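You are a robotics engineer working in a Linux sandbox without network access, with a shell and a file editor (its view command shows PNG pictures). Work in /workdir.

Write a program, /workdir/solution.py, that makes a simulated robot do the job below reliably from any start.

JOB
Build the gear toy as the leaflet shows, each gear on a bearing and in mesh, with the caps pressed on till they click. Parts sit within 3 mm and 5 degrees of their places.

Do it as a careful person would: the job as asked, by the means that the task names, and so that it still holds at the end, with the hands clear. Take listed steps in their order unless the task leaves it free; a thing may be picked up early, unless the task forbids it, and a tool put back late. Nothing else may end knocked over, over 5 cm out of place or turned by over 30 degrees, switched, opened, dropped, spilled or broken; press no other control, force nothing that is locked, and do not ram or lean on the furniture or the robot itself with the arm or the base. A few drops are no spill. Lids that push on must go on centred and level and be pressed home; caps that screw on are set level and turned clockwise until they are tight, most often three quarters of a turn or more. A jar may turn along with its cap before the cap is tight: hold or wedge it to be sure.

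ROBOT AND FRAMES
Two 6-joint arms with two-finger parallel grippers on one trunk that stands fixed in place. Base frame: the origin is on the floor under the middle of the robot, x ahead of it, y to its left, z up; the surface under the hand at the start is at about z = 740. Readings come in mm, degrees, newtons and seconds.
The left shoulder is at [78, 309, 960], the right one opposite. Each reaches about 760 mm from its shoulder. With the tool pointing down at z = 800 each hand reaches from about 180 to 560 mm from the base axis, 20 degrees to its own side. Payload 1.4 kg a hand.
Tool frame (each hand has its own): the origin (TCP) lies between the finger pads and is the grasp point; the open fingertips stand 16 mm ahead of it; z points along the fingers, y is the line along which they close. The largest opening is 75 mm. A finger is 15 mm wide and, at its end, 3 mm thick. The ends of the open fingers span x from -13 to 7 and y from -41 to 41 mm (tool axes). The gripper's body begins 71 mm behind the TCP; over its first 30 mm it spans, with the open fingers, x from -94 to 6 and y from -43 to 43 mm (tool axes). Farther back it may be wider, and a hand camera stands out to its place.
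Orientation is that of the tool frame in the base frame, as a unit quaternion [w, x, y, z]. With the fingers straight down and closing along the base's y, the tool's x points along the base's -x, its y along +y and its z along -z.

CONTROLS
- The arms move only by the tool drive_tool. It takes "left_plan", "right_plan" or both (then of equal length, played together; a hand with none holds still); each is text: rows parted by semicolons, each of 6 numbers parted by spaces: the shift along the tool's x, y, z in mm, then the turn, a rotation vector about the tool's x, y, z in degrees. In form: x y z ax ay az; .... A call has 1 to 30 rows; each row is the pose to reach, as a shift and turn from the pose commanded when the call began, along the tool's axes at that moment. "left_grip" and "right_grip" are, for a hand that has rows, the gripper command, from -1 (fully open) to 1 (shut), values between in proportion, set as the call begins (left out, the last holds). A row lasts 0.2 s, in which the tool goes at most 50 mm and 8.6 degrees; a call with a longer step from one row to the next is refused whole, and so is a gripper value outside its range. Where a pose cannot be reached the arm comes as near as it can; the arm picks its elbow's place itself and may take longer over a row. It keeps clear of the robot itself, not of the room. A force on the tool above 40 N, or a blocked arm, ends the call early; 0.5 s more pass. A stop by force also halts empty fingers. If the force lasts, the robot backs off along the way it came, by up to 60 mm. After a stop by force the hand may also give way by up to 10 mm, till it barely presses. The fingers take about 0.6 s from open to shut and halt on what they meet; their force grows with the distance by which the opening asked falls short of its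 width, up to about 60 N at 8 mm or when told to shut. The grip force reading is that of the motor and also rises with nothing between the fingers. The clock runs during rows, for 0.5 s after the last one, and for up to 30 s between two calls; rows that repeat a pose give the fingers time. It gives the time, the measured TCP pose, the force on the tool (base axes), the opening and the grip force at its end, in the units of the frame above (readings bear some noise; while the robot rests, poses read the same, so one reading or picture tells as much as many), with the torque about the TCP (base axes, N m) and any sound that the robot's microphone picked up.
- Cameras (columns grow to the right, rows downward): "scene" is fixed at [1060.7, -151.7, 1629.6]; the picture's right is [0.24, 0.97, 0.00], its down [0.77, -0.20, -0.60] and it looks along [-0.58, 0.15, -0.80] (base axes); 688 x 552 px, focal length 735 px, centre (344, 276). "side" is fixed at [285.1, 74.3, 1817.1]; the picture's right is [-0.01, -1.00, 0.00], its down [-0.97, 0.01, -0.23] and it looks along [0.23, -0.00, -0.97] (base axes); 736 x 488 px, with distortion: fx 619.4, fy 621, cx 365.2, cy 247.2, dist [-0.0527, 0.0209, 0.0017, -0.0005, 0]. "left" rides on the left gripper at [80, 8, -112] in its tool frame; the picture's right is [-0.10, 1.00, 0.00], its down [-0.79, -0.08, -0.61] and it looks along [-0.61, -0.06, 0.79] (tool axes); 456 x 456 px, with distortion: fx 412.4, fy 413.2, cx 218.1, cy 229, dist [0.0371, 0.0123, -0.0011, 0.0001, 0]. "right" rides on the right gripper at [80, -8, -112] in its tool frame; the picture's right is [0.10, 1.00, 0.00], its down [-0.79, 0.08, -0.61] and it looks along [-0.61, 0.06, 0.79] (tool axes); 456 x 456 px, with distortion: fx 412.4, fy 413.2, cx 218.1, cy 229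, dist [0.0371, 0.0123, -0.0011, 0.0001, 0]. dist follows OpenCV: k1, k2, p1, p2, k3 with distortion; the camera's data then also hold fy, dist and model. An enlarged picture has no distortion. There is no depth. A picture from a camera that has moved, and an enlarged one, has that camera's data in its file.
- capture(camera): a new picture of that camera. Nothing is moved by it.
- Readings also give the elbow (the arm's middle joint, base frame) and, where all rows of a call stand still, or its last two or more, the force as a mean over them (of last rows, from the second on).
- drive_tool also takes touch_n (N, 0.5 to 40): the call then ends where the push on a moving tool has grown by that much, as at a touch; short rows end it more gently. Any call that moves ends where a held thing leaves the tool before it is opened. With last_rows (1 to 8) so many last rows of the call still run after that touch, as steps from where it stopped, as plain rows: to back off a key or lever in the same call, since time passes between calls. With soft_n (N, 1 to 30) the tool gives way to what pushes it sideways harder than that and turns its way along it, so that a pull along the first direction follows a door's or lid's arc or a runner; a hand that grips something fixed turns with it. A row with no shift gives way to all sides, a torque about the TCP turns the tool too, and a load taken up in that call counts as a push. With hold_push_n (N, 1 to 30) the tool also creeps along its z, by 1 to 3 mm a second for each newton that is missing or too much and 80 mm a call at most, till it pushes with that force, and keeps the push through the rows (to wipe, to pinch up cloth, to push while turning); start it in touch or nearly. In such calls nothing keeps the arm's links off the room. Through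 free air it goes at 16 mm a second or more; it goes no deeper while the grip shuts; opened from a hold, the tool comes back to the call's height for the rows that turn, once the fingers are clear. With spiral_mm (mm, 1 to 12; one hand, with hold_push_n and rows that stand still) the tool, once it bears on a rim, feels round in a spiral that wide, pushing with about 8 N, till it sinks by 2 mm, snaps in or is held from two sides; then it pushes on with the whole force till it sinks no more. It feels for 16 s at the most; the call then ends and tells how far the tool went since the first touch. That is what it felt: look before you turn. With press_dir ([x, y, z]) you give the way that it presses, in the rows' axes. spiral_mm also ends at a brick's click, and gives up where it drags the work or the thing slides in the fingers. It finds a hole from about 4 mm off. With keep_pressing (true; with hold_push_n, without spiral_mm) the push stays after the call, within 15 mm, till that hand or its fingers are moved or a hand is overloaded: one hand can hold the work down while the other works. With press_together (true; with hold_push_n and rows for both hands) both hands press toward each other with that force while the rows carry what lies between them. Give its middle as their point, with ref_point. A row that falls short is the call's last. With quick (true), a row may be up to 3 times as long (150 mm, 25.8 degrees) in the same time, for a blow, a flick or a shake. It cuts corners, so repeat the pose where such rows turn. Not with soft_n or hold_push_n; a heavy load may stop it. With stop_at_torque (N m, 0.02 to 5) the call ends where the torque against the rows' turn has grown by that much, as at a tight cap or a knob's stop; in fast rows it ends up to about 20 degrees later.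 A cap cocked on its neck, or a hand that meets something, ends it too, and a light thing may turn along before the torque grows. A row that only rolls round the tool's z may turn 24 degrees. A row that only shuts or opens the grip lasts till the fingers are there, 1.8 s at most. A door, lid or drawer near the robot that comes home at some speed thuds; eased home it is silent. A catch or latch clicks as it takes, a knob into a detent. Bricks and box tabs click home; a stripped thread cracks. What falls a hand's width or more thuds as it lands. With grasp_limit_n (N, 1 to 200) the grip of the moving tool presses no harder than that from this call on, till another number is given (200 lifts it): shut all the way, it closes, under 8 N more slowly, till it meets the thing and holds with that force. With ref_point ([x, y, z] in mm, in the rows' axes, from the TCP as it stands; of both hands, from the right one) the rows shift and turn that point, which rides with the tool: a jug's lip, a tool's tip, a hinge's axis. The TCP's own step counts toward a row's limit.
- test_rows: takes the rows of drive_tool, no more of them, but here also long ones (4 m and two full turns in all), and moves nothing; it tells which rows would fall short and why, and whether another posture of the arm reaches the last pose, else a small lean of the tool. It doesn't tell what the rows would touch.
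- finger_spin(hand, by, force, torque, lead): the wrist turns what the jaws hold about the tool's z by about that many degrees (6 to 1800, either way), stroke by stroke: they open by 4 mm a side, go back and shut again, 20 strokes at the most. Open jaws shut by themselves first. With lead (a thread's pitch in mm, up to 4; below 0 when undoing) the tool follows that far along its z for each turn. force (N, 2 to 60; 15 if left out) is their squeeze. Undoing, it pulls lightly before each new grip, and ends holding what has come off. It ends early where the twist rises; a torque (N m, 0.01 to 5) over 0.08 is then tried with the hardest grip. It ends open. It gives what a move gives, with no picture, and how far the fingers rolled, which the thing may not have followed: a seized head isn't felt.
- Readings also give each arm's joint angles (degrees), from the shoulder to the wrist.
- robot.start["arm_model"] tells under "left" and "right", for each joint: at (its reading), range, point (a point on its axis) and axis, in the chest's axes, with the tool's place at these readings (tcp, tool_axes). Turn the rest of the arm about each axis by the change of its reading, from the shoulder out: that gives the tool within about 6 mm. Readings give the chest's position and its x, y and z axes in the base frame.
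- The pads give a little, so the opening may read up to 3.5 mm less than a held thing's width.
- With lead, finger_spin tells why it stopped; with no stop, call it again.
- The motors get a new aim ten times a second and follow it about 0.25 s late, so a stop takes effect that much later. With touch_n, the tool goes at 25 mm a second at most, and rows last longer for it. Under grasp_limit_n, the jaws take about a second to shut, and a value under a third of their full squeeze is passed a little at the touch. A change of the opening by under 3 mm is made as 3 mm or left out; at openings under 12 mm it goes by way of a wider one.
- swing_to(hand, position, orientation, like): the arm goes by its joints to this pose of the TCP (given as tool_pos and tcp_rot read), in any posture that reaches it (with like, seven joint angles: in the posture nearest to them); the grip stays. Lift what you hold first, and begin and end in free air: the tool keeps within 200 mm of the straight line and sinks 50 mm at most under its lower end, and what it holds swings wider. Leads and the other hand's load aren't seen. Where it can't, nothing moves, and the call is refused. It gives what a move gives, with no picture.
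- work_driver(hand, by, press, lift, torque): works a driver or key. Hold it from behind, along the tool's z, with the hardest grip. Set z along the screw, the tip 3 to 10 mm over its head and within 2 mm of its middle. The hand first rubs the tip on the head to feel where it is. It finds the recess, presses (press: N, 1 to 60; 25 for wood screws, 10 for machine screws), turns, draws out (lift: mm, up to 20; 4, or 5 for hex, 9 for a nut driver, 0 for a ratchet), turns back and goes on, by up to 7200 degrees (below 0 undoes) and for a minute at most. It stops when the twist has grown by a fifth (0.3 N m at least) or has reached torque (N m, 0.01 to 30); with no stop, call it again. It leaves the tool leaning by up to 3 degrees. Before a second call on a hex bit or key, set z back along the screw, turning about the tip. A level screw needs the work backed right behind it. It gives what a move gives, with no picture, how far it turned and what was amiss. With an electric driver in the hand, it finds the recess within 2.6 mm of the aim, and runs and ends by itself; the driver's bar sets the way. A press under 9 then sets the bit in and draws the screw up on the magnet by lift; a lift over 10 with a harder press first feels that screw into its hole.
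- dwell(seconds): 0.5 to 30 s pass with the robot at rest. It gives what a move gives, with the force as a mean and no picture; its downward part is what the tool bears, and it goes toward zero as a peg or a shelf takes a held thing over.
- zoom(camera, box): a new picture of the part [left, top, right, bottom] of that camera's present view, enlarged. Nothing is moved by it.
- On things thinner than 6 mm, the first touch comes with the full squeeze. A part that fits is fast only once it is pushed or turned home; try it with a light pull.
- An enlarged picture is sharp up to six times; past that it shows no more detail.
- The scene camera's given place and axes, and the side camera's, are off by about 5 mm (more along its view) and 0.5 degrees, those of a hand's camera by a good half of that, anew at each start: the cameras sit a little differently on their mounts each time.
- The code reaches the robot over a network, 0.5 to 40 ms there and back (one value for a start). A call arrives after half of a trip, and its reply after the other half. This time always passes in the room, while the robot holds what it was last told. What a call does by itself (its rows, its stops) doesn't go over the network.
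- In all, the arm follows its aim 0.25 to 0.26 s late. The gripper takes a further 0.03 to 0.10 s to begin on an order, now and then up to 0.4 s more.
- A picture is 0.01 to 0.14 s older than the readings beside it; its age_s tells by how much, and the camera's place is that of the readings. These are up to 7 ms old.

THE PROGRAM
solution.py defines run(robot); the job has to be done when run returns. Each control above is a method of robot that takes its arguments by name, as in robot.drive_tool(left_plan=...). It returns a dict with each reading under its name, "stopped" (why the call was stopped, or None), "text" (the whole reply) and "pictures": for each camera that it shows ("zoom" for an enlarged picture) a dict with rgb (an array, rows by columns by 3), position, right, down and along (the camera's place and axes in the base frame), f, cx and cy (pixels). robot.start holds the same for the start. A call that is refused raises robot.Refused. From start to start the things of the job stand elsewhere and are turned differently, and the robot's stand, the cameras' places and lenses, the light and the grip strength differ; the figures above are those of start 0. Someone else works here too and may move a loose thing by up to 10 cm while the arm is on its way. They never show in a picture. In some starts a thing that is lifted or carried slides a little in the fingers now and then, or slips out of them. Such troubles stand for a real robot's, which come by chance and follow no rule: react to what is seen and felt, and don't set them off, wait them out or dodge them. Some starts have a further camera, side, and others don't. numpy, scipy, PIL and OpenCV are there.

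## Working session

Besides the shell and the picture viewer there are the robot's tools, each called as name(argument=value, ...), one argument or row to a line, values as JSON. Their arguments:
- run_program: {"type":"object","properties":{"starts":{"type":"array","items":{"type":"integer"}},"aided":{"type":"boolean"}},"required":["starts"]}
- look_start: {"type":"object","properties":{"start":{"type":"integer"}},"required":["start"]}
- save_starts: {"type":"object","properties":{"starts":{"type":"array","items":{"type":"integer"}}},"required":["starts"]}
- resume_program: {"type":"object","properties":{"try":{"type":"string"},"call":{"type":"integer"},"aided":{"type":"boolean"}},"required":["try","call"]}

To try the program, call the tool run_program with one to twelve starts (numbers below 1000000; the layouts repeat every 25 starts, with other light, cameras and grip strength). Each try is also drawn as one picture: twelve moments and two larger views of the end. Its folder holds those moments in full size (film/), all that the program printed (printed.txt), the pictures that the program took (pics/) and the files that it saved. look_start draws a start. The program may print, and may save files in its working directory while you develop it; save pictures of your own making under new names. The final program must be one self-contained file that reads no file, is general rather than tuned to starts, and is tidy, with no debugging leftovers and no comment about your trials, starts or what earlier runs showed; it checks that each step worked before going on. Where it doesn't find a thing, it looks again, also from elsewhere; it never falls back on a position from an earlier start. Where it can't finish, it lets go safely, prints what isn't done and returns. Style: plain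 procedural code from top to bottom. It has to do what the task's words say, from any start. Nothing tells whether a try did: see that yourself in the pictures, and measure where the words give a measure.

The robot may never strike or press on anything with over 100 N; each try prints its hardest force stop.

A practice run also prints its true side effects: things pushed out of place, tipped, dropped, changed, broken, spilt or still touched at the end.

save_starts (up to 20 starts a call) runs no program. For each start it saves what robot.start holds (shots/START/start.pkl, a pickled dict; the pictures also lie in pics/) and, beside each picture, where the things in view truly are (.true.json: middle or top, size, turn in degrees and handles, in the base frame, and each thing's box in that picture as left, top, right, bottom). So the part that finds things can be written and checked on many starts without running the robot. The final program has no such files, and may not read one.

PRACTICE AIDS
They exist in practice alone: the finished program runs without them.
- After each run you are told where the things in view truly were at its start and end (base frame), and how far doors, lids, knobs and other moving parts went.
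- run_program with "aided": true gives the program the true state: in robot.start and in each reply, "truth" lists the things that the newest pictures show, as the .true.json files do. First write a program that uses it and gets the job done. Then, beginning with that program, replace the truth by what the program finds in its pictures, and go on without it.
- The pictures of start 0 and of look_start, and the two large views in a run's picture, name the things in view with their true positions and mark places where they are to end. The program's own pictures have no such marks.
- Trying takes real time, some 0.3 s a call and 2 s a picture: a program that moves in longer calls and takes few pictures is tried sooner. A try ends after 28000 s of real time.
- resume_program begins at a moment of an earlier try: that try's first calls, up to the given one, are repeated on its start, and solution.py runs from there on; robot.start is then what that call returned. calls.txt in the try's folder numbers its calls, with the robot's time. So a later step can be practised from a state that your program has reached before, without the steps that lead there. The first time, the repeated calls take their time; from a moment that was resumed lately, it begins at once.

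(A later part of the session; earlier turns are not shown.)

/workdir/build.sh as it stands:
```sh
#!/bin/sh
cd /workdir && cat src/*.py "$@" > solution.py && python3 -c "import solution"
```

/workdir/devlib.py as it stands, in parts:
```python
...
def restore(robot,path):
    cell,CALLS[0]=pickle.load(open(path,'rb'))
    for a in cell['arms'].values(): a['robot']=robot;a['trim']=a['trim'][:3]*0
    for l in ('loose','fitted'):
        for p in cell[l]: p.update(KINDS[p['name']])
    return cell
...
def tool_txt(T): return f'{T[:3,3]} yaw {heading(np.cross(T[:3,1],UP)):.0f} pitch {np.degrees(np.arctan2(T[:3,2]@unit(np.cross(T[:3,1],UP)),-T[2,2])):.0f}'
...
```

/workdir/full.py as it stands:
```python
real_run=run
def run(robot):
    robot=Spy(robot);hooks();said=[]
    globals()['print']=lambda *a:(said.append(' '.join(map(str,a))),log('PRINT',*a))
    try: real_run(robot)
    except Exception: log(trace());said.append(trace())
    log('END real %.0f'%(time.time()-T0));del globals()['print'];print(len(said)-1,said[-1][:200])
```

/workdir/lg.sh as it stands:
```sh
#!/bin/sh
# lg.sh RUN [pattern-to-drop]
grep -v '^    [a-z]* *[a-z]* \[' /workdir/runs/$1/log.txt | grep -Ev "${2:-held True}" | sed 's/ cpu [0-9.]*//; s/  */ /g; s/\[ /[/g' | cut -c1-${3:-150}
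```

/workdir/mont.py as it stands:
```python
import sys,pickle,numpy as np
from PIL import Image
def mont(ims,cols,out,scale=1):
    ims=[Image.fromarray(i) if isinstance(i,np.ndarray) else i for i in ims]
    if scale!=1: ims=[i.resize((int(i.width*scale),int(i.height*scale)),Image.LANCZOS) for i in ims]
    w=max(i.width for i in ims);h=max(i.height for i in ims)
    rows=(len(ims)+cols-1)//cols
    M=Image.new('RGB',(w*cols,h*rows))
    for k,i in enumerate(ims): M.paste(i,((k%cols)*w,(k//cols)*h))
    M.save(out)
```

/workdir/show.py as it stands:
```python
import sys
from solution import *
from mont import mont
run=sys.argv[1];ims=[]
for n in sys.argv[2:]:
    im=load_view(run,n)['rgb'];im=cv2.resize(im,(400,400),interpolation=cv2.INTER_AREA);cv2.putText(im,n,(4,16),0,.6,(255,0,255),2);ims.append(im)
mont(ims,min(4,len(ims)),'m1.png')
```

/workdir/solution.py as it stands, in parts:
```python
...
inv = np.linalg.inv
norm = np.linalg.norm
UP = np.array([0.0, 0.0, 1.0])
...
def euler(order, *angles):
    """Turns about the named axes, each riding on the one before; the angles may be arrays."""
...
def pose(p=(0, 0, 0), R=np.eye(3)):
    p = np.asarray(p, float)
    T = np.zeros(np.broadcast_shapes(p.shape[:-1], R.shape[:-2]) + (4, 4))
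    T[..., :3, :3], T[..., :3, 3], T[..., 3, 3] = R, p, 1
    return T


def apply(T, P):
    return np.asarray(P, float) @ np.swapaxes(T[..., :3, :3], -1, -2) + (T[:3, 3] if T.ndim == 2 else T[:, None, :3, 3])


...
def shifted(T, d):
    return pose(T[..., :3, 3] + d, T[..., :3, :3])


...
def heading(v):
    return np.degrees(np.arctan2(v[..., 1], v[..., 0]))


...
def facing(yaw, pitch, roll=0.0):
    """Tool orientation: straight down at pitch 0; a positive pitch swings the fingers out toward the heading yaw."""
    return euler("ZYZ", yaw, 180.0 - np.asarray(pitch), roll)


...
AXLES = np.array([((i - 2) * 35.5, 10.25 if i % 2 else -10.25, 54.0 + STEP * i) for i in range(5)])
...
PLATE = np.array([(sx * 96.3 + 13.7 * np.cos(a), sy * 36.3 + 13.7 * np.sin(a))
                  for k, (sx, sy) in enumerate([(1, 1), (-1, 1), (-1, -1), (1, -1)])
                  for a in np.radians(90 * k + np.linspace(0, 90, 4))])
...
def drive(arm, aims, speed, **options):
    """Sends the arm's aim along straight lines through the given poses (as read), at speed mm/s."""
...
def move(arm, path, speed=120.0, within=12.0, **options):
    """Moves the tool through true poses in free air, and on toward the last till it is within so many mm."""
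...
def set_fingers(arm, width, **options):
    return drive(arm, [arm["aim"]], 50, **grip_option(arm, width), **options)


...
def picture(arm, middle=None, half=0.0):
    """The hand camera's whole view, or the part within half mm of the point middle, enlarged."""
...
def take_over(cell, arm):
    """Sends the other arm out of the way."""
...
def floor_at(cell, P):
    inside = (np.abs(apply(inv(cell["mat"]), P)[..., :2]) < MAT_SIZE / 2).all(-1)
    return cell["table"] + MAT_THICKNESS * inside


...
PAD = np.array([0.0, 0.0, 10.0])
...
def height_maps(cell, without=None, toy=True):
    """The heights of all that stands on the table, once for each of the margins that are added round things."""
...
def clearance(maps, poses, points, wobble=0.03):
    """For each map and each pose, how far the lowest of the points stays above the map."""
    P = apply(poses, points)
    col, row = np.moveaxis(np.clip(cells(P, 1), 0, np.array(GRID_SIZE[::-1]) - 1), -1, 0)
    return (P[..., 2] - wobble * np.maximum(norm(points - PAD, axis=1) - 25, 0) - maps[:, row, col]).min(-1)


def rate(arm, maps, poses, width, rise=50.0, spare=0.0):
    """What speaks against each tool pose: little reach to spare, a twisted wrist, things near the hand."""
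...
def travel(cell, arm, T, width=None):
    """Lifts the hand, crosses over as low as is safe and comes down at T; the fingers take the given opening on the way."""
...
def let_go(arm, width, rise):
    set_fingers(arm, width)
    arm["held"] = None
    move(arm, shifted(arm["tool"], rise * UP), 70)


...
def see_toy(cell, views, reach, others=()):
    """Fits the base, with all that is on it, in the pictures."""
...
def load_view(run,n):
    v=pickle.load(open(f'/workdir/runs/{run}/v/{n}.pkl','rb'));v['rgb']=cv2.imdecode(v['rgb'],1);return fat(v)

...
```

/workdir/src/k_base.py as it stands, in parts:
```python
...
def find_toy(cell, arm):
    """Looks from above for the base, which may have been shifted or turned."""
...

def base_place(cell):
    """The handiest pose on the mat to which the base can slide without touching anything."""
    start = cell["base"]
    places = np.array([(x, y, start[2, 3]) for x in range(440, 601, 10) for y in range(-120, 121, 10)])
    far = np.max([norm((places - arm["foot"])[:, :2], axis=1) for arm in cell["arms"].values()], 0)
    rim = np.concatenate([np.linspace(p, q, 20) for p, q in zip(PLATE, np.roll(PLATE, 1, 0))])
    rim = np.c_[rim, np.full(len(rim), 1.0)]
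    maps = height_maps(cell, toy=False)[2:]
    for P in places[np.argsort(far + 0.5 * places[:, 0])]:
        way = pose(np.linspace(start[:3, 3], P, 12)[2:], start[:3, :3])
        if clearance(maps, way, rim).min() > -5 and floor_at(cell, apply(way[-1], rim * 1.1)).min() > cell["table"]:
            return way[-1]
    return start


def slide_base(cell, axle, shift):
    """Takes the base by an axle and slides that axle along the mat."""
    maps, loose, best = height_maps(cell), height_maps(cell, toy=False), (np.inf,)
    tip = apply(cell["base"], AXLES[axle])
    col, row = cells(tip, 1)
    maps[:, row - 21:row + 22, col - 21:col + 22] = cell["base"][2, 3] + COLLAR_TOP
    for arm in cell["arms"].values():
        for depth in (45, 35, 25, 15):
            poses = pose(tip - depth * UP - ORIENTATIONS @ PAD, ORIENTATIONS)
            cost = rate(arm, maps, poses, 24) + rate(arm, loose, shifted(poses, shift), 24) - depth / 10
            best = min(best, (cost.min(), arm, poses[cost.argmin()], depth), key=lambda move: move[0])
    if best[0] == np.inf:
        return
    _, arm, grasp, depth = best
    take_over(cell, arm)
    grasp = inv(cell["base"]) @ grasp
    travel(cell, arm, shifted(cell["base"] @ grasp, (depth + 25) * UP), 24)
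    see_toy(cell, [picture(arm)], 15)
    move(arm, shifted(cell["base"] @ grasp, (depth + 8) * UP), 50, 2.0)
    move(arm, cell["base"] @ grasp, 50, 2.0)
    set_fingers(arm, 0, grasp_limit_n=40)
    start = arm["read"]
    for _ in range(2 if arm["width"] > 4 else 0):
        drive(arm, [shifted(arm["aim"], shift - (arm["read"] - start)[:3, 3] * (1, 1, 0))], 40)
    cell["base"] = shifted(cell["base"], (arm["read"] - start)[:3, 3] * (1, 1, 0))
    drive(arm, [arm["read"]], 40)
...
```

```bash
cd /workdir && python3 show.py 027_start2 47 48 50 54 && for s in $(ls shots | sort -n); do python3 - <<E
import json,glob
f=sorted(glob.glob('/workdir/shots/$s/pics/*scene*.true.json'))[0]
d=json.load(open(f)); d=d if isinstance(d,list) else d.get('things',d)
for t in d:
    if 'base' in t['name']: print($s,{k:v for k,v in t.items() if k not in('box','name','size')})
E
done
```

```text
0 {'centre': [560.0, -14.0, 798.0], 'yaw': 91.0, 'tilt': 0, 'foot_top_z': [749.0, 847.0]}
1 {'centre': [542.0, 99.0, 798.0], 'yaw': -90.0, 'tilt': 0, 'foot_top_z': [749.0, 847.0]}
2 {'centre': [540.0, 0.0, 798.0], 'yaw': -90.0, 'tilt': 0, 'foot_top_z': [749.0, 847.0]}
3 {'centre': [540.0, 50.0, 798.0], 'yaw': -90.0, 'tilt': 0, 'foot_top_z': [749.0, 847.0]}
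4 {'centre': [540.0, -50.0, 798.0], 'yaw': -90.0, 'tilt': 0, 'foot_top_z': [749.0, 847.0]}
5 {'centre': [605.0, -119.0, 798.0], 'yaw': 77.0, 'tilt': 0, 'foot_top_z': [749.0, 847.0]}
6 {'centre': [540.0, 0.0, 798.0], 'yaw': -90.0, 'tilt': 0, 'foot_top_z': [749.0, 847.0]}
7 {'centre': [540.0, 50.0, 798.0], 'yaw': -90.0, 'tilt': 0, 'foot_top_z': [749.0, 847.0]}
8 {'centre': [596.0, -8.0, 798.0], 'yaw': 113.0, 'tilt': 0, 'foot_top_z': [749.0, 847.0]}
9 {'centre': [540.0, 50.0, 798.0], 'yaw': -90.0, 'tilt': 0, 'foot_top_z': [749.0, 847.0]}
10 {'centre': [540.0, 0.0, 798.0], 'yaw': -90.0, 'tilt': 0, 'foot_top_z': [749.0, 847.0]}
11 {'centre': [540.0, -50.0, 798.0], 'yaw': -90.0, 'tilt': 0, 'foot_top_z': [749.0, 847.0]}
12 {'centre': [540.0, 50.0, 798.0], 'yaw': -90.0, 'tilt': 0, 'foot_top_z': [749.0, 847.0]}
```

View /workdir/m1.png

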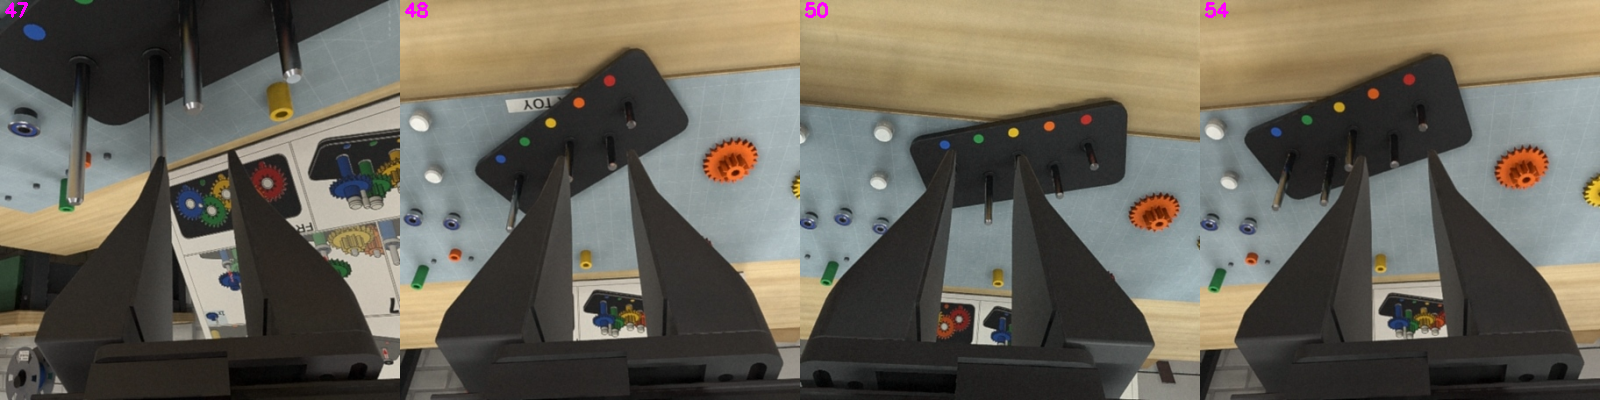

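```bash
cd /workdir && python3 - <<'E'
import re
s=open('src/k_base.py').read()
i=s.index('def base_place')
s=s[:i]+'''def base_place(cell):
    """The handiest pose well inside the mat to which the base can slide without touching anything."""
    start = cell["base"]
    places = np.array([(x, y, start[2, 3]) for x in range(440, 601, 10) for y in range(-120, 121, 10)])
    far = np.max([norm((places - arm["foot"])[:, :2], axis=1) for arm in cell["arms"].values()], 0)
    rim = np.concatenate([np.linspace(p, q, 20) for p, q in zip(PLATE, np.roll(PLATE, 1, 0))])
    rim = np.c_[rim, np.full(len(rim), 1.0)]
    maps = height_maps(cell, toy=False)[2:]
    for P in places[np.argsort(far + 0.5 * places[:, 0])]:
        way = pose(np.linspace(start[:3, 3], P, 12)[2:], start[:3, :3])
        if clearance(maps, way, rim).min() > -5 and floor_at(cell, apply(way[-1], rim + 14 * np.sign(rim))).min() > cell["table"]:
            return way[-1]
    return start


def slide_base(cell, shift):
    """Takes the base by two neighbouring axles, so that it cannot swing, and slides it along the mat."""
    maps, loose, best = height_maps(cell), height_maps(cell, toy=False), (np.inf,)
    tips, span = apply(cell["base"], AXLES), norm((AXLES[1] - AXLES[0])[:2]) + 8
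    for first, extra in enumerate((4, 0, 0, 4)):
        R = np.concatenate([facing(heading(tips[first + 1] - tips[first]) + way, np.arange(0, 60, 2.5)) for way in (-90, 90)])
        for arm in cell["arms"].values():
            for depth in (40, 30, 20):
                poses = pose(tips[first:first + 2].mean(0) - depth * UP - R @ PAD, R)
                cost = rate(arm, maps, poses, span + 18) + rate(arm, loose, shifted(poses, shift), span + 18) + extra - depth / 10
                best = min(best, (cost.min(), arm, poses[cost.argmin()], depth), key=lambda move: move[0])
    if best[0] == np.inf:
        return
    _, arm, grasp, depth = best
    take_over(cell, arm)
    grasp = inv(cell["base"]) @ grasp
    travel(cell, arm, shifted(cell["base"] @ grasp, (depth + 40) * UP), span + 18)
    see_toy(cell, [picture(arm)], 15)
    move(arm, shifted(cell["base"] @ grasp, (depth + 20) * UP), 50, 2.0)
    move(arm, cell["base"] @ grasp, 50, 2.0)
    set_fingers(arm, 0, grasp_limit_n=40)
    start = arm["read"]
    for _ in range(2 if abs(arm["width"] - span) < 5 else 0):
        drive(arm, [shifted(arm["aim"], shift - (arm["read"] - start)[:3, 3] * (1, 1, 0))], 40)
    cell["base"] = shifted(cell["base"], (arm["read"] - start)[:3, 3] * (1, 1, 0))
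    drive(arm, [arm["read"]], 40)
    let_go(arm, span + 18, depth + 40)
    find_toy(cell, arm)


def draw_base(cell):
    """Slides the base to where both arms work on it with ease."""
    for _ in range(3):
        shift = (base_place(cell) - cell["base"])[:3, 3]
        if norm(shift) > 25:
            slide_base(cell, shift)
'''
open('src/k_base.py','w').write(s)
E
./build.sh devlib.py full.py && cat > t_slide.py <<'E'
from solution import *
import solution as S
cell=restore(None,'runs/027_start2/cp_1.pkl');cell['fitted']=[];cell['loose']=[];cell['pegs']=[]
class Stop(Exception):pass
def tr(cell,arm,T,w=None): raise Stop(arm['hand']+' '+tool_txt(T))
S.travel=tr;S.take_over=lambda *a:0
for x,y,h in [(540,0,-90),(540,50,-90),(560,-14,91),(542,99,-90),(605,-119,77),(596,-8,113),(620,0,90),(620,0,-115),(620,0,-65),(620,60,-65),(620,-60,-65),(630,130,-110)]:
    cell['base']=pose((x,y,749),euler('Z',h))
    g=base_place(cell)
    try: slide_base(cell,(g-cell['base'])[:3,3]);r='none'
    except Stop as e: r=e
    print(x,y,h,g[:2,3],r)
E
python3 t_slide.py
```

```text
540 0 -90 [450.   0.] left [536.   20.1 868.4] yaw -30 pitch 28
540 50 -90 [450.   0.] left [536.7  69.7 868.7] yaw -30 pitch 23
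560 -14 91 [450.   0.] right [555.1   1.  878.9] yaw 31 pitch 32
542 99 -90 [450.   0.] left [538.7 118.7 868.7] yaw -30 pitch 23
605 -119 77 [470.   0.] right [ 603.9 -103.3  878.9] yaw 17 pitch 32
596 -8 113 [490.   0.] right [585.2   3.2 878.2] yaw 53 pitch 40
620 0 90 [450.   0.] right [613.9  14.2 877.6] yaw 30 pitch 45
620 0 -115 [490.   0.] left [623.6  21.6 866.9] yaw -55 pitch 43
620 0 -65 [490.   0.] left [606.4  16.6 867.4] yaw -5 pitch 38
620 60 -65 [490.   0.] left [606.8  76.6 867.7] yaw -5 pitch 35
620 -60 -65 [490.   0.] right [606.4 -43.4 867.4] yaw -5 pitch 38
630 130 -110 [480.   0.] left [632.2 151.3 867.4] yaw -50 pitch 38
```

run_program(
  starts=[0,1,4,5,8,9],
)

```text
start 0: the program ran to its end; ended at 221 s after 237 calls; force stops 0; side effects: none; picture: runs/028_start0/film.png
truly, at the start (base frame, mm): gear toy base middle [560.0, -14.0, 798.0], turned 91.0 degrees; skate bearing middle [550.0, -160.0, 760.0], turned -90.0 degrees; double gear middle [569.0, 154.0, 762.0], turned 170.0 degrees; axle spacer middle [638.0, 36.0, 754.0], turned -97.0 degrees; skate bearing middle [538.0, -205.0, 760.0], turned -90.0 degrees; double gear middle [417.0, 180.0, 762.0], turned -9.0 degrees; axle spacer middle [679.0, -16.0, 760.0], turned -139.0 degrees; skate bearing middle [550.0, -250.0, 760.0], turned -90.0 degrees; double gear middle [540.0, 240.0, 762.0], turned -16.0 degrees; axle spacer middle [499.0, -339.0, 765.0], turned -53.0 degrees; skate bearing middle [538.0, -295.0, 760.0], turned -90.0 degrees; double gear middle [673.0, 305.0, 762.0], turned -134.0 degrees; axle spacer middle [682.0, -301.0, 771.0], turned 97.0 degrees; skate bearing middle [550.0, -340.0, 760.0], turned -90.0 degrees; crank gear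 middle [414.0, 289.0, 768.0], turned -106.0 degrees; axle cap middle [418.0, -144.0, 756.0], turned 6.0 degrees
truly, at the end (base frame, mm): gear toy base middle [457.0, -8.0, 798.0], turned 89.0 degrees; skate bearing middle [550.0, -160.0, 760.0], turned -90.0 degrees; double gear middle [566.0, 63.0, 762.0], turned 178.0 degrees; axle spacer middle [446.0, -43.0, 772.0], turned 178.0 degrees; skate bearing middle [538.0, -205.0, 760.0], turned -90.0 degrees; double gear middle [417.0, 180.0, 762.0], turned -9.0 degrees; axle spacer middle [679.0, -16.0, 760.0], turned -140.0 degrees; skate bearing middle [550.0, -250.0, 760.0], turned -90.0 degrees; double gear middle [540.0, 240.0, 762.0], turned -16.0 degrees; axle spacer middle [499.0, -339.0, 765.0], turned -53.0 degrees; skate bearing middle [538.0, -295.0, 760.0], turned -90.0 degrees; double gear middle [673.0, 305.0, 762.0], turned -134.0 degrees; axle spacer middle [682.0, -301.0, 771.0], turned 97.0 degrees; skate bearing middle [550.0, -340.0, 760.0], turned -90.0 degrees; crank gear middle [414.0, 289.0, 768.0], turned -106.0 degrees; axle cap middle [418.0, -144.0, 756.0], turned 6.0 degrees
14 Not done: yellow spacer on axle 3, green spacer on axle 4, blue spacer on axle 5, bearing on axle 1, bearing on axle 2, bearing on axle 3, bearing on axle 4, bearing on axle 5, red gear on axle 1, ora

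start 1: the program ran to its end; ended at 1702 s after 1778 calls; force stops 0; side effects: none; picture: runs/028_start1/film.png
truly, at the start (base frame, mm): gear toy base middle [542.0, 99.0, 798.0], turned -90.0 degrees; skate bearing middle [552.0, -61.0, 760.0], turned -90.0 degrees; double gear middle [650.0, 240.0, 762.0], turned 13.0 degrees; axle spacer middle [662.0, 97.0, 754.0], turned -70.0 degrees; skate bearing middle [540.0, -106.0, 760.0], turned -90.0 degrees; double gear middle [489.0, 283.0, 762.0], turned 120.0 degrees; axle spacer middle [629.0, -30.0, 760.0], turned -124.0 degrees; skate bearing middle [553.0, -151.0, 760.0], turned -90.0 degrees; double gear middle [529.0, 456.0, 762.0], turned -91.0 degrees; axle spacer middle [642.0, -289.0, 748.0], turned -9.0 degrees; skate bearing middle [541.0, -196.0, 760.0], turned -90.0 degrees; double gear middle [670.0, 441.0, 762.0], turned -116.0 degrees; axle spacer middle [498.0, -139.0, 771.0], turned 126.0 degrees; skate bearing middle [553.0, -241.0, 760.0], turned -90.0 degrees; crank gear middle [397.0, 408.0, 768.0], turned -156.0 degrees; axle cap middle [349.0, -49.0, 749.0], turned 50.0 degrees
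truly, at the end (base frame, mm): gear toy base middle [482.0, 74.0, 798.0], turned -81.0 degrees; skate bearing middle [552.0, -61.0, 760.0], turned -90.0 degrees; double gear middle [650.0, 240.0, 762.0], turned 13.0 degrees; axle spacer middle [487.0, 110.0, 772.0], turned -68.0 degrees; skate bearing middle [540.0, -106.0, 760.0], turned -90.0 degrees; double gear middle [489.0, 283.0, 762.0], turned 120.0 degrees; axle spacer middle [472.0, 72.0, 778.0], turned -54.0 degrees; skate bearing middle [552.0, -151.0, 760.0], turned -90.0 degrees; double gear middle [529.0, 456.0, 762.0], turned -91.0 degrees; axle spacer middle [642.0, -289.0, 748.0], turned -9.0 degrees; skate bearing middle [541.0, -196.0, 760.0], turned -90.0 degrees; double gear middle [670.0, 441.0, 762.0], turned -116.0 degrees; axle spacer middle [497.0, -139.0, 771.0], turned 126.0 degrees; skate bearing middle [553.0, -241.0, 760.0], turned -90.0 degrees; crank gear middle [397.0, 407.0, 768.0], turned -156.0 degrees; axle cap middle [349.0, -49.0, 749.0], turned 50.0 degrees
15 Not done: green spacer on axle 4, blue spacer on axle 5, bearing on axle 1, bearing on axle 2, bearing on axle 3, bearing on axle 4, bearing on axle 5, red gear on axle 1, orange gear on axle 2, yello

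start 4: the program ran to its end; ended at 799 s after 830 calls; force stops 0; side effects: none; picture: runs/028_start4/film.png
truly, at the start (base frame, mm): gear toy base middle [540.0, -50.0, 798.0], turned -90.0 degrees; skate bearing middle [550.0, -210.0, 760.0], turned -90.0 degrees; double gear middle [665.0, -20.0, 762.0], turned 2.0 degrees; axle spacer middle [665.0, -148.0, 754.0], turned -30.0 degrees; skate bearing middle [538.0, -255.0, 760.0], turned -90.0 degrees; double gear middle [349.0, 109.0, 753.0], turned 168.0 degrees; axle spacer middle [701.0, -240.0, 748.0], turned -90.0 degrees; skate bearing middle [550.0, -300.0, 760.0], turned -90.0 degrees; double gear middle [555.0, 257.0, 762.0], turned 77.0 degrees; axle spacer middle [680.0, -311.0, 765.0], turned -15.0 degrees; skate bearing middle [538.0, -345.0, 760.0], turned -90.0 degrees; double gear middle [694.0, 305.0, 761.0], turned -13.0 degrees; axle spacer middle [594.0, -329.0, 771.0], turned 8.0 degrees; skate bearing middle [550.0, -390.0, 760.0], turned -90.0 degrees; crank gear middle [402.0, 227.0, 768.0], turned 6.0 degrees; axle cap middle [336.0, -243.0, 747.0], turned 69.0 degrees
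truly, at the end (base frame, mm): gear toy base middle [471.0, -5.0, 798.0], turned -99.0 degrees; skate bearing middle [472.0, 66.0, 771.0], turned -83.0 degrees; double gear middle [471.0, 66.0, 782.0], turned 65.0 degrees; axle spacer middle [486.0, 28.0, 772.0], turned 32.0 degrees; skate bearing middle [486.0, 28.0, 781.0], turned -64.0 degrees; double gear middle [487.0, 28.0, 792.0], turned 141.0 degrees; axle spacer middle [461.0, -4.0, 778.0], turned 170.0 degrees; skate bearing middle [461.0, -4.0, 792.0], turned -39.0 degrees; double gear middle [461.0, -4.0, 803.0], turned 35.0 degrees; axle spacer middle [476.0, -42.0, 783.0], turned 56.0 degrees; skate bearing middle [476.0, -42.0, 803.0], turned -61.0 degrees; double gear middle [695.0, 305.0, 761.0], turned -13.0 degrees; axle spacer middle [450.0, -74.0, 789.0], turned 76.0 degrees; skate bearing middle [450.0, -74.0, 814.0], turned -53.0 degrees; crank gear middle [402.0, 227.0, 768.0], turned 6.0 degrees; axle cap middle [336.0, -243.0, 747.0], turned 69.0 degrees
3 Not done: green gear on axle 4, blue gear on axle 5, cap on axle 1, cap on axle 2, cap on axle 3, cap on axle 4, cap on axle 5

start 5: the program ran to its end; ended at 793 s after 858 calls; force stops 0; side effects: none; picture: runs/028_start5/film.png
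truly, at the start (base frame, mm): gear toy base middle [605.0, -119.0, 798.0], turned 77.0 degrees; skate bearing middle [550.0, -260.0, 760.0], turned -90.0 degrees; double gear middle [647.0, 65.0, 762.0], turned 75.0 degrees; axle spacer middle [602.0, -273.0, 754.0], turned -73.0 degrees; skate bearing middle [538.0, -305.0, 760.0], turned -90.0 degrees; double gear middle [450.0, 104.0, 762.0], turned 66.0 degrees; axle spacer middle [655.0, -304.0, 760.0], turned -171.0 degrees; skate bearing middle [550.0, -350.0, 760.0], turned -90.0 degrees; double gear middle [516.0, 226.0, 762.0], turned 142.0 degrees; axle spacer middle [586.0, -321.0, 765.0], turned -97.0 degrees; skate bearing middle [538.0, -395.0, 760.0], turned -90.0 degrees; double gear middle [649.0, 182.0, 762.0], turned -49.0 degrees; axle spacer middle [674.0, -336.0, 771.0], turned -79.0 degrees; skate bearing middle [550.0, -440.0, 760.0], turned -90.0 degrees; crank gear middle [400.0, 240.0, 768.0], turned 135.0 degrees; axle cap middle [402.0, -242.0, 756.0], turned 87.0 degrees
truly, at the end (base frame, mm): gear toy base middle [492.0, -66.0, 798.0], turned 75.0 degrees; skate bearing middle [483.0, -137.0, 770.0], turned -76.0 degrees; double gear middle [483.0, -137.0, 781.0], turned 43.0 degrees; axle spacer middle [473.0, -97.0, 772.0], turned -52.0 degrees; skate bearing middle [473.0, -97.0, 781.0], turned -68.0 degrees; double gear middle [473.0, -97.0, 792.0], turned 91.0 degrees; axle spacer middle [502.0, -68.0, 778.0], turned -44.0 degrees; skate bearing middle [502.0, -68.0, 792.0], turned -45.0 degrees; double gear middle [502.0, -68.0, 803.0], turned 130.0 degrees; axle spacer middle [491.0, -29.0, 783.0], turned -122.0 degrees; skate bearing middle [492.0, -29.0, 804.0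], turned -45.0 degrees; double gear middle [492.0, -29.0, 815.0], turned -78.0 degrees; axle spacer middle [521.0, 0.0, 789.0], turned -41.0 degrees; skate bearing middle [521.0, 0.0, 815.0], turned -45.0 degrees; crank gear middle [521.0, 0.0, 832.0], turned 142.0 degrees; axle cap middle [483.0, -137.0, 802.0], turned 100.0 degrees
1 The gear toy is built.

start 8: the program ran to its end; ended at 619 s after 636 calls; force stops 0; side effects: none; picture: runs/028_start8/film.png
truly, at the start (base frame, mm): gear toy base middle [596.0, -8.0, 798.0], turned 113.0 degrees; skate bearing middle [550.0, -160.0, 760.0], turned -90.0 degrees; double gear middle [644.0, 190.0, 762.0], turned -117.0 degrees; axle spacer middle [670.0, -189.0, 754.0], turned -95.0 degrees; skate bearing middle [538.0, -205.0, 760.0], turned -90.0 degrees; double gear middle [446.0, 159.0, 762.0], turned 4.0 degrees; axle spacer middle [614.0, -198.0, 760.0], turned -65.0 degrees; skate bearing middle [550.0, -250.0, 760.0], turned -90.0 degrees; double gear middle [540.0, 240.0, 762.0], turned -16.0 degrees; axle spacer middle [674.0, -271.0, 765.0], turned -130.0 degrees; skate bearing middle [538.0, -295.0, 760.0], turned -90.0 degrees; double gear middle [677.0, 336.0, 762.0], turned 134.0 degrees; axle spacer middle [624.0, -378.0, 762.0], turned -171.0 degrees; skate bearing middle [550.0, -340.0, 760.0], turned -90.0 degrees; crank gear middle [432.0, 378.0, 766.0], turned 102.0 degrees; axle cap middle [308.0, -184.0, 747.0], turned -156.0 degrees
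truly, at the end (base frame, mm): gear toy base middle [506.0, -4.0, 798.0], turned 107.0 degrees; skate bearing middle [537.0, -69.0, 771.0], turned -95.0 degrees; double gear middle [537.0, -69.0, 782.0], turned 140.0 degrees; axle spacer middle [507.0, -41.0, 772.0], turned -100.0 degrees; skate bearing middle [507.0, -41.0, 781.0], turned -74.0 degrees; double gear middle [507.0, -41.0, 792.0], turned 13.0 degrees; axle spacer middle [516.0, -1.0, 778.0], turned -36.0 degrees; skate bearing middle [516.0, -1.0, 792.0], turned -71.0 degrees; double gear middle [516.0, -2.0, 803.0], turned -82.0 degrees; axle spacer middle [486.0, 27.0, 783.0], turned -99.0 degrees; skate bearing middle [486.0, 27.0, 803.0], turned -59.0 degrees; double gear middle [677.0, 336.0, 762.0], turned 134.0 degrees; axle spacer middle [495.0, 67.0, 789.0], turned -116.0 degrees; skate bearing middle [495.0, 67.0, 814.0], turned -38.0 degrees; crank gear middle [432.0, 379.0, 766.0], turned 102.0 degrees; axle cap middle [308.0, -184.0, 747.0], turned -156.0 degrees
1 Not done: green gear on axle 4, blue gear on axle 5, cap on axle 1, cap on axle 2, cap on axle 3, cap on axle 4, cap on axle 5

start 9: the program ran to its end; ended at 208 s after 222 calls; force stops 2, the hardest at 42 N; side effects: none; picture: runs/028_start9/film.png
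truly, at the start (base frame, mm): gear toy base middle [540.0, 50.0, 798.0], turned -90.0 degrees; skate bearing middle [550.0, -110.0, 760.0], turned -90.0 degrees; double gear middle [640.0, 134.0, 762.0], turned -100.0 degrees; axle spacer middle [685.0, -163.0, 754.0], turned 49.0 degrees; skate bearing middle [538.0, -155.0, 760.0], turned -90.0 degrees; double gear middle [367.0, 241.0, 758.0], turned -113.0 degrees; axle spacer middle [620.0, 37.0, 760.0], turned 126.0 degrees; skate bearing middle [550.0, -200.0, 760.0], turned -90.0 degrees; double gear middle [540.0, 290.0, 762.0], turned -16.0 degrees; axle spacer middle [637.0, -245.0, 765.0], turned 9.0 degrees; skate bearing middle [538.0, -245.0, 760.0], turned -90.0 degrees; double gear middle [595.0, 407.0, 762.0], turned -31.0 degrees; axle spacer middle [488.0, -94.0, 771.0], turned 176.0 degrees; skate bearing middle [550.0, -290.0, 760.0], turned -90.0 degrees; crank gear middle [435.0, 437.0, 765.0], turned -117.0 degrees; axle cap middle [353.0, -83.0, 747.0], turned 45.0 degrees
truly, at the end (base frame, mm): gear toy base middle [477.0, 50.0, 798.0], turned -57.0 degrees; skate bearing middle [550.0, -110.0, 760.0], turned -90.0 degrees; double gear middle [640.0, 134.0, 762.0], turned -100.0 degrees; axle spacer middle [685.0, -163.0, 754.0], turned 49.0 degrees; skate bearing middle [538.0, -155.0, 760.0], turned -90.0 degrees; double gear middle [367.0, 241.0, 758.0], turned -113.0 degrees; axle spacer middle [620.0, 37.0, 760.0], turned 126.0 degrees; skate bearing middle [550.0, -200.0, 760.0], turned -90.0 degrees; double gear middle [540.0, 290.0, 762.0], turned -16.0 degrees; axle spacer middle [637.0, -245.0, 765.0], turned 9.0 degrees; skate bearing middle [538.0, -245.0, 760.0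], turned -90.0 degrees; double gear middle [595.0, 407.0, 762.0], turned -31.0 degrees; axle spacer middle [488.0, -94.0, 771.0], turned 176.0 degrees; skate bearing middle [550.0, -290.0, 760.0], turned -90.0 degrees; crank gear middle [435.0, 437.0, 765.0], turned -117.0 degrees; axle cap middle [353.0, -83.0, 747.0], turned 45.0 degrees
15 Not done: orange spacer on axle 2, yellow spacer on axle 3, green spacer on axle 4, blue spacer on axle 5, bearing on axle 1, bearing on axle 2, bearing on axle 3, bearing on axle 4, bearing on axle 5
```

```bash
cd /workdir && for s in 0 9; do echo == $s; ./lg.sh 028_start$s 'identify|sight' 170 | uniq -f3 | head -32; done
```

```text
== 0
[50 50s p16] CAL [-0.2 0.4 -0.1 -0.8 1.5 1.1 -3.7 0.8 3.7] [0.4 0.1 0.5 1.9 0.8 0.5 3.7 -0.8 0. ] 739.41
[104 89s p50] SURVEY missing [] 
[104 89s p50] BASE [556.6 -9. 748.4] 92.02 goal [450. 0. 748.4] mat [532. 8. 748.4]
[118 110s p52] TOY [451.5 -1.4 748.4] 89.94 sc 0.69 0.99
[118 110s p52] BASE [451.5 -1.4 748.4] 89.94 goal [450. 0. 748.4] mat [532. 8. 748.4]
[118 110s p52] PLAN orange spacer [638.6 43.7 754. ] lean 0 m 0.99 left [632.7 46.1 767.2] yaw -23 pitch 40 goal (0, 180)
[121 118s p53] look 0.9 from plan [-1.4 -1.8 -1. ] lean 1 
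[127 124s p54] picked True orange spacer [637.2 41.9 754.1] lean 1 m 0.99 w 14.6 G [3. 0.1 11.5]
[134 134s p55] PLAN orange spacer [319.3 -2.4 745.1] lean 1 m 0.91 right [317.8 -4.4 758.7] yaw 53 pitch 15 goal seat
[138 143s p56] look 0.95 from plan [4.5 8.2 0. ] lean 1 
[138 143s p56] picked False orange spacer [323.8 5.8 745. ] lean 1 m 0.91 w 27.5 G [0. 0. 0.]
[138 143s p56] PLAN orange spacer [323.8 5.8 745. ] lean 1 m 0.91 right [322.3 3.8 758.7] yaw 53 pitch 15 goal seat
[142 146s p57] look 0.93 from plan [-0.3 -0.1 0.4] lean 1 
[148 151s p58] picked True orange spacer [323.5 5.7 745. ] lean 1 m 0.91 w 15.0 G [0.3 0. 14.3]
[163 162s p64] press 39.72 -> -0.28 Fz 1 0 0 0 2 end [-0.3 -0.9 2.4]
[167 164s p66] SEAT orange spacer rise -0.05 felt -0.28 spin -0.0 sc 0.70 0.91 base [454.2 -0.2 750.3] 90
[167 164s p66] CHECKPOINT 1 real 233
[167 164s p66] PLAN yellow spacer [677.5 -9.1 759.5] lean 1 m 0.98 right [670.8 -12.9 769.1] yaw 30 pitch 50 goal (0, 180)
[171 169s p67] look 0.26 from plan [44.6 30.5 -13.4] lean 90 
[175 172s p70] SURVEY missing [] 
[175 172s p70] picked False yellow spacer [677.5 -9.1 759.5] lean 1 m 0.98 w 74.5 G [0. 0. 0.]
[175 172s p70] TROUBLE the yellow spacer is out of reach at _run_module_as_main > _run_code > advance > plan_move
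[175 172s p70] PRINT Trying again: the yellow spacer is out of reach
[180 176s p71] TOY [451.6 -3.9 748.4] 89.86 sc 0.23 0.98
[180 176s p71] SURVEY missing [] 
[180 176s p71] TROUBLE the yellow spacer is out of reach at _run_module_as_main > _run_code > advance > plan_move
[180 176s p71] PRINT Trying again: the yellow spacer is out of reach
[185 180s p72] TOY [453.6 -4. 748.4] 89.72 sc 0.29 0.00
[185 180s p72] SURVEY missing [] 
[185 180s p72] TROUBLE the yellow spacer is out of reach at _run_module_as_main > _run_code > advance > plan_move
[185 180s p72] PRINT Trying again: the yellow spacer is out of reach
[190 184s p73] TOY [452.7 -3.6 748.4] 89.79 sc 0.29 0.00
== 9
[52 52s p16] CAL [0.1 -0.1 0.5 -1.9 -2.4 -2.2 -12.6 2. 2. ] [0.4 0.1 -0. 4. -1.3 -1.3 12.6 -2. -2.9] 740.13
[107 93s p51] SURVEY missing [] 
[107 93s p51] BASE [537.4 44.7 749.1] -90.25 goal [450. 40. 749.1] mat [534. 44. 749.1]
[115 110s p52] STOPPED stopped in row 3 (left hand): the held thing left the tool; the commanded pose is now the measured one
[120 116s p53] TOY [470.6 40.2 749.1] -55.83 sc 0.12 0.98
[120 116s p53] BASE [470.6 40.2 749.1] -55.83 goal [510. 30. 749.1] mat [534. 44. 749.1]
[127 126s p54] STOPPED stopped in row 2 (left hand): the force on the tool passed its limit at 42 N (the readings are from after the stop); the commanded pose is now the 
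[132 131s p55] TOY [474.1 43.4 749.1] -58.16 sc 0.16 0.00
[132 131s p55] BASE [474.1 43.4 749.1] -58.16 goal [500. 20. 749.1] mat [534. 44. 749.1]
[141 143s p56] STOPPED stopped in row 3 (left hand): the force on the tool passed its limit at 42 N (the readings are from after the stop); the commanded pose is now the 
[146 148s p57] TOY [474.4 42.6 749.1] -57.64 sc 0.16 0.00
[146 148s p57] TROUBLE the orange spacer is out of reach at _run_module_as_main > _run_code > advance > plan_move
[146 148s p57] PRINT Trying again: the orange spacer is out of reach
[152 152s p58] TOY [475.8 44.3 749.1] -57.46 sc 0.65 0.00
[152 152s p58] SURVEY missing [] 
[152 152s p58] TROUBLE the orange spacer is out of reach at _run_module_as_main > _run_code > advance > plan_move
[152 152s p58] PRINT Trying again: the orange spacer is out of reach
[158 157s p59] TOY [475.6 45.2 749.1] -57.45 sc 0.65 0.00
[158 157s p59] SURVEY missing [] 
[158 157s p59] TROUBLE the orange spacer is out of reach at _run_module_as_main > _run_code > advance > plan_move
[158 157s p59] PRINT Trying again: the orange spacer is out of reach
[164 161s p60] TOY [475.7 44.6 749.1] -57.52 sc 0.64 0.00
[164 161s p60] SURVEY missing [] 
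[164 161s p60] TROUBLE the orange spacer is out of reach at _run_module_as_main > _run_code > advance > plan_move
[164 161s p60] PRINT Trying again: the orange spacer is out of reach
[170 166s p61] TOY [475.3 44.7 749.1] -57.44 sc 0.15 0.00
[170 166s p61] SURVEY missing [] 
[170 166s p61] TROUBLE the orange spacer is out of reach at _run_module_as_main > _run_code > advance > plan_move
[170 166s p61] PRINT Trying again: the orange spacer is out of reach
[176 170s p62] TOY [474.8 44. 749.1] -57.63 sc 0.14 0.00
[176 170s p62] SURVEY missing [] 
[176 170s p62] TROUBLE the orange spacer is out of reach at _run_module_as_main > _run_code > advance > plan_move
```

```bash
cd /workdir && for s in 1 4 5 8; do echo == $s; ./lg.sh 028_start$s 'identify|sight|look|CHECK|press|picked True|SEAT|PLAN|snap|SURVEY missing \[\]' 170 | head -14; done
```

```text
== 1
[52 54s p16] CAL [-0.6 0.4 0.4 2.4 1.9 -1.2 5.6 2.6 -0.4] [0.1 -0.3 0.2 0.2 2.5 -1.7 -5.6 -2.6 -0.1] 740.09
[143 130s p74] SURVEY missing ['green spacer'] 
[143 130s p74] BASE [538.8 104.6 749.1] -89.41 goal [470. 70. 749.1] mat [536. 102. 749.1]
[155 147s p76] TOY [478.6 77.5 749.1] -80.45 sc 0.09 0.99
[155 147s p76] BASE [478.6 77.5 749.1] -80.45 goal [470. 70. 749.1] mat [536. 102. 749.1]
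[155 147s p76] BASE [478.6 77.5 749.1] -80.45 goal [470. 70. 749.1] mat [536. 102. 749.1]
[223 225s p93] picked False yellow spacer [325.3 33.9 751.1] lean 0 m 0.81 w 27.5 G [0. 0. 0.]
[314 309s p139] SURVEY missing ['green spacer'] 
[314 309s p139] TROUBLE no green spacer is to be found at _run_module_as_main > _run_code > advance
[314 309s p139] PRINT Trying again: no green spacer is to be found
[319 315s p140] TOY [480. 79.9 749.1] -80.23 sc 0.25 0.72
[370 359s p173] SURVEY missing ['green spacer'] 
[426 417s p209] SURVEY missing ['green spacer'] 
[426 417s p209] TROUBLE no green spacer is to be found at _run_module_as_main > _run_code > advance
== 4
[52 51s p16] CAL [-0.6 -0.1 0.3 -1.3 1.2 -0.6 4.8 -1.5 0.3] [0.3 -0.9 2. -5.6 -1. -4.7 -4.8 1.5 3.6] 739.4
[107 90s p51] BASE [550.7 -51.7 748.4] -90.22 goal [470. 0. 748.4] mat [548. -52. 748.4]
[120 111s p53] TOY [478.3 -5.6 748.4] -98.82 sc 0.68 0.98
[120 111s p53] BASE [478.3 -5.6 748.4] -98.82 goal [480. 0. 748.4] mat [548. -52. 748.4]
[120 111s p53] BASE [478.3 -5.6 748.4] -98.82 goal [480. 0. 748.4] mat [548. -52. 748.4]
[154 151s p60] PRINT Trying again: the base is not where it was
[160 157s p61] TOY [501. -25.4 748.4] -99.11 sc 0.27 0.81
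[180 175s p66] PRINT Trying again: the base is not where it was
[185 180s p67] TOY [491.1 -16.2 748.4] -99.2 sc 0.20 0.72
[298 309s p92] picked False yellow spacer [319.6 -0.4 750.5] lean 1 m 0.88 w 74.9 G [0. 0. 0.]
[343 356s p105] picked False green spacer [693.9 -314.9 765. ] lean 1 m 0.81 w 74.9 G [0. 0. 0.]
[727 688s p226] picked False green gear [701.4 300.4 760.7] lean 18 m 0.45 w 74.9 G [0. 0. 0.]
[732 696s p229] picked False green gear [703.6 304.8 760.5] lean 17 m 0.65 w 74.9 G [0. 0. 0.]
[740 703s p235] picked False green gear [692.5 304.6 760.4] lean 17 m 0.43 w 74.9 G [0. 0. 0.]
== 5
[52 51s p16] CAL [-0.6 0.6 0.5 1.3 1.8 -1.3 4.4 0.6 3.8] [0.5 1.5 0.2 -0.7 0.4 0.1 -4.4 -0.6 10.1] 737.95
[102 89s p46] BASE [601.1 -116.9 747. ] 76.8 goal [480. -60. 747.] mat [534. -96. 747.]
[115 110s p48] TOY [486.3 -64. 747. ] 74.61 sc 0.22 0.99
[115 110s p48] BASE [486.3 -64. 747. ] 74.61 goal [480. -50. 747.] mat [534. -96. 747.]
[115 110s p48] BASE [486.3 -64. 747. ] 74.61 goal [480. -50. 747.] mat [534. -96. 747.]
[454 407s p150] PRINT Trying again: the base is not where it was
[458 412s p151] TOY [486.9 -66. 747. ] 74.33 sc 0.36 0.64
[553 510s p180] picked False yellow gear [449.6 118.4 760.2] lean 0 m 0.74 w 41.3 G [0. 0. 0.]
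[562 522s p183] picked False yellow gear [449.6 118.4 760.2] lean 0 m 0.74 w 41.3 G [0. 0. 0.]
[618 581s p201] picked False green gear [638.5 185.2 760.6] lean 1 m 0.66 w 74.9 G [0. 0. 0.]
[858 793s p280] PRINT The gear toy is built.
[858 793s p280] END real 1707
== 8
[52 52s p16] CAL [-0.4 0.8 0.5 0.2 0.2 -2.4 3.8 -0.6 4.6] [0. 0.2 -0. -1.3 -0.2 -4.5 -3.8 0.6 0.8] 739.16
[112 102s p51] BASE [596.7 -11.8 748.2] 112.61 goal [500. 0. 748.2] mat [540. -4. 748.2]
[128 124s p53] TOY [505.2 -7.4 748.2] 107.47 sc 0.73 0.99
[128 124s p53] BASE [505.2 -7.4 748.2] 107.47 goal [490. 0. 748.2] mat [540. -4. 748.2]
[128 124s p53] BASE [505.2 -7.4 748.2] 107.47 goal [490. 0. 748.2] mat [540. -4. 748.2]
[567 522s p191] picked False green gear [672.8 333. 761.6] lean 1 m 0.66 w 75.0 G [0. 0. 0.]
[573 530s p194] picked False green gear [672.8 335.2 761.5] lean 1 m 0.67 w 75.0 G [0. 0. 0.]
[578 537s p197] picked False green gear [672.8 336.2 761.5] lean 1 m 0.67 w 75.0 G [0. 0. 0.]
[584 545s p200] picked False green gear [673. 335.7 761.5] lean 1 m 0.66 w 75.0 G [0. 0. 0.]
[589 552s p203] picked False green gear [673.2 335.5 761.5] lean 1 m 0.68 w 75.0 G [0. 0. 0.]
[594 559s p206] picked False green gear [673. 335.6 761.5] lean 1 m 0.65 w 75.0 G [0. 0. 0.]
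[599 566s p209] picked False green gear [673.1 335.8 761.5] lean 1 m 0.68 w 75.0 G [0. 0. 0.]
[604 574s p212] picked False green gear [672.9 336. 761.5] lean 1 m 0.67 w 75.0 G [0. 0. 0.]
[609 580s p215] picked False green gear [672.8 336.1 761.5] lean 1 m 0.68 w 75.0 G [0. 0. 0.]
```

```bash
cd /workdir && ./lg.sh 028_start8 'sight' 170 | awk '/CHECKPOINT 12/{f=1} f' | head -12; echo; ./lg.sh 028_start4 'sight|identify' 170 | awk '/CHECKPOINT 12/{f=1} f' | head -24; echo; ./lg.sh 028_start4 'identify' 170 | sed -n '7,26p'
```

```text
[560 513s p188] CHECKPOINT 12 real 1009
[560 513s p188] PLAN green gear [672.8 333. 761.6] lean 1 m 0.66 left [666.5 333.8 776.4] yaw -7 pitch 40 goal (0,)
[564 519s p189] look 0.29 from plan [5.5 0.4 -1.8] lean 0 
[567 522s p191] identify [667.7 335.5 757.2] ['green gear'] -> green gear [672.8 335.2 761.5] lean 1 m 0.67
[567 522s p191] SURVEY missing [] 
[567 522s p191] picked False green gear [672.8 333. 761.6] lean 1 m 0.66 w 75.0 G [0. 0. 0.]
[567 522s p191] PLAN green gear [672.8 335.2 761.5] lean 1 m 0.67 left [666.5 336. 776.2] yaw -7 pitch 40 goal (0,)
[570 527s p192] look 0.25 from plan [5.8 -3.2 -1.2] lean 0 
[573 530s p194] identify [667.9 336.4 757.2] ['green gear'] -> green gear [672.8 336.2 761.5] lean 1 m 0.67
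[573 530s p194] SURVEY missing [] 
[573 530s p194] picked False green gear [672.8 335.2 761.5] lean 1 m 0.67 w 75.0 G [0. 0. 0.]
[573 530s p194] PLAN green gear [672.8 336.2 761.5] lean 1 m 0.67 left [666.5 336.9 776.2] yaw -7 pitch 40 goal (0,)

[718 679s p221] CHECKPOINT 12 real 1190
[718 679s p221] PLAN green gear [701.4 300.4 760.7] lean 18 m 0.45 left [696.9 301.5 774.8] yaw -7 pitch 42 goal (0,)
[722 685s p222] look 0.25 from plan [11.7 0.7 1.8] lean 16 
[727 688s p226] SURVEY missing [] 
[727 688s p226] picked False green gear [701.4 300.4 760.7] lean 18 m 0.45 w 74.9 G [0. 0. 0.]
[727 688s p226] PLAN green gear [703.6 304.8 760.5] lean 17 m 0.65 left [698.9 305.9 774.5] yaw -7 pitch 43 goal (0,)
[729 692s p227] look 0.3 from plan [7.7 -3.4 1.5] lean 17 
[732 696s p229] SURVEY missing [] 
[732 696s p229] picked False green gear [703.6 304.8 760.5] lean 17 m 0.65 w 74.9 G [0. 0. 0.]
[732 696s p229] PLAN green gear [692.5 304.6 760.4] lean 17 m 0.43 left [688. 307. 774.4] yaw -14 pitch 44 goal (0,)
[734 700s p230] look 0.11 from plan [21. -2.2 0.1] lean 17 
[740 703s p235] SURVEY missing [] 
[740 703s p235] picked False green gear [692.5 304.6 760.4] lean 17 m 0.43 w 74.9 G [0. 0. 0.]
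[740 703s p235] PLAN green gear [703.6 304.5 760.5] lean 17 m 0.65 left [698.9 305.5 774.6] yaw -7 pitch 43 goal (0,)
[742 707s p236] look 0.2 from plan [8.4 -3. 1.4] lean 16 
[746 710s p239] SURVEY missing [] 
[746 710s p239] picked False green gear [703.6 304.5 760.5] lean 17 m 0.65 w 74.9 G [0. 0. 0.]
[746 710s p239] PLAN green gear [694.5 304.8 760.7] lean 17 m 0.54 left [690.2 307.1 774.7] yaw -14 pitch 43 goal (0,)
[748 714s p240] look 0.09 from plan [18.8 -2.2 -0.2] lean 17 
[758 722s p247] SURVEY missing [] 
[758 722s p247] picked False green gear [694.5 304.8 760.7] lean 17 m 0.54 w 74.9 G [0. 0. 0.]
[758 722s p247] PLAN green gear [701.6 303.1 760.5] lean 17 m 0.49 left [696.9 304.1 774.6] yaw -7 pitch 43 goal (0,)
[760 726s p248] look 0.18 from plan [9.3 0.7 1.6] lean 16 
[767 729s p254] SURVEY missing [] 

[120 111s p53] PLAN orange spacer [679.8 -150.1 754. ] lean 1 m 0.98 right [673.6 -151.8 767.2] yaw 15 pitch 40 goal (0, 180)
[122 114s p54] look 0.93 from plan [-1.9 2.1 -0.9] lean 1 
[129 120s p55] picked True orange spacer [678. -148. 754.1] lean 1 m 0.98 w 14.4 G [3.9 -0.2 14.6]
[136 130s p56] PLAN orange spacer [320.4 1.2 745.1] lean 2 m 0.94 left [318.9 3.1 758.7] yaw -53 pitch 15 goal seat
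[139 138s p57] look 0.93 from plan [-0.3 -7.2 -2.3] lean 1 
[149 147s p58] picked True orange spacer [320.1 -6. 745. ] lean 1 m 0.94 w 14.6 G [-1.4 -0. 14.9]
[154 151s p60] TROUBLE the base is not where it was at _run_module_as_main > _run_code > advance > thread > sight > see_toy
[154 151s p60] PRINT Trying again: the base is not where it was
[160 157s p61] TOY [501. -25.4 748.4] -99.11 sc 0.27 0.81
[166 163s p62] SURVEY missing [] 
[166 163s p62] PLAN orange spacer [318.3 -19.5 745. ] lean 1 m 0.92 left [315.7 -16.1 758.9] yaw -53 pitch 25 goal seat
[170 166s p63] look 0.94 from plan [-0.2 1.1 -1.4] lean 1 
[176 172s p64] picked True orange spacer [318.1 -18.4 745. ] lean 1 m 0.92 w 14.9 G [1. 0.1 14.3]
[180 175s p66] TROUBLE the base is not where it was at _run_module_as_main > _run_code > advance > thread > sight > see_toy
[180 175s p66] PRINT Trying again: the base is not where it was
[185 180s p67] TOY [491.1 -16.2 748.4] -99.2 sc 0.20 0.72
[191 187s p68] SURVEY missing [] 
[191 187s p68] PLAN orange spacer [319. -19.6 745.1] lean 1 m 0.92 left [316.9 -16.8 758.8] yaw -53 pitch 20 goal seat
[195 190s p69] look 0.93 from plan [0.8 0.9 -2.3] lean 1 
[204 198s p70] picked True orange spacer [319.8 -18.7 745. ] lean 1 m 0.92 w 14.4 G [0.1 0. 14.5]
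```

```bash
cd /workdir && python3 - <<'E'
from solution import *
from mont import mont
L=[('028_start8',189),('028_start4',224),('028_start0',67),('028_start5',179),('028_start5',199),('028_start4',59),('028_start4',61),('028_start9',52)]
ims=[]
for r,n in L:
    im=cv2.resize(load_view(r,n)['rgb'],(380,380),interpolation=cv2.INTER_AREA);cv2.putText(im,f'{r[-1]}:{n}',(4,16),0,.6,(255,0,255),2);ims.append(im)
mont(ims,4,'m1.png')
E
```

```text
(no output)
```

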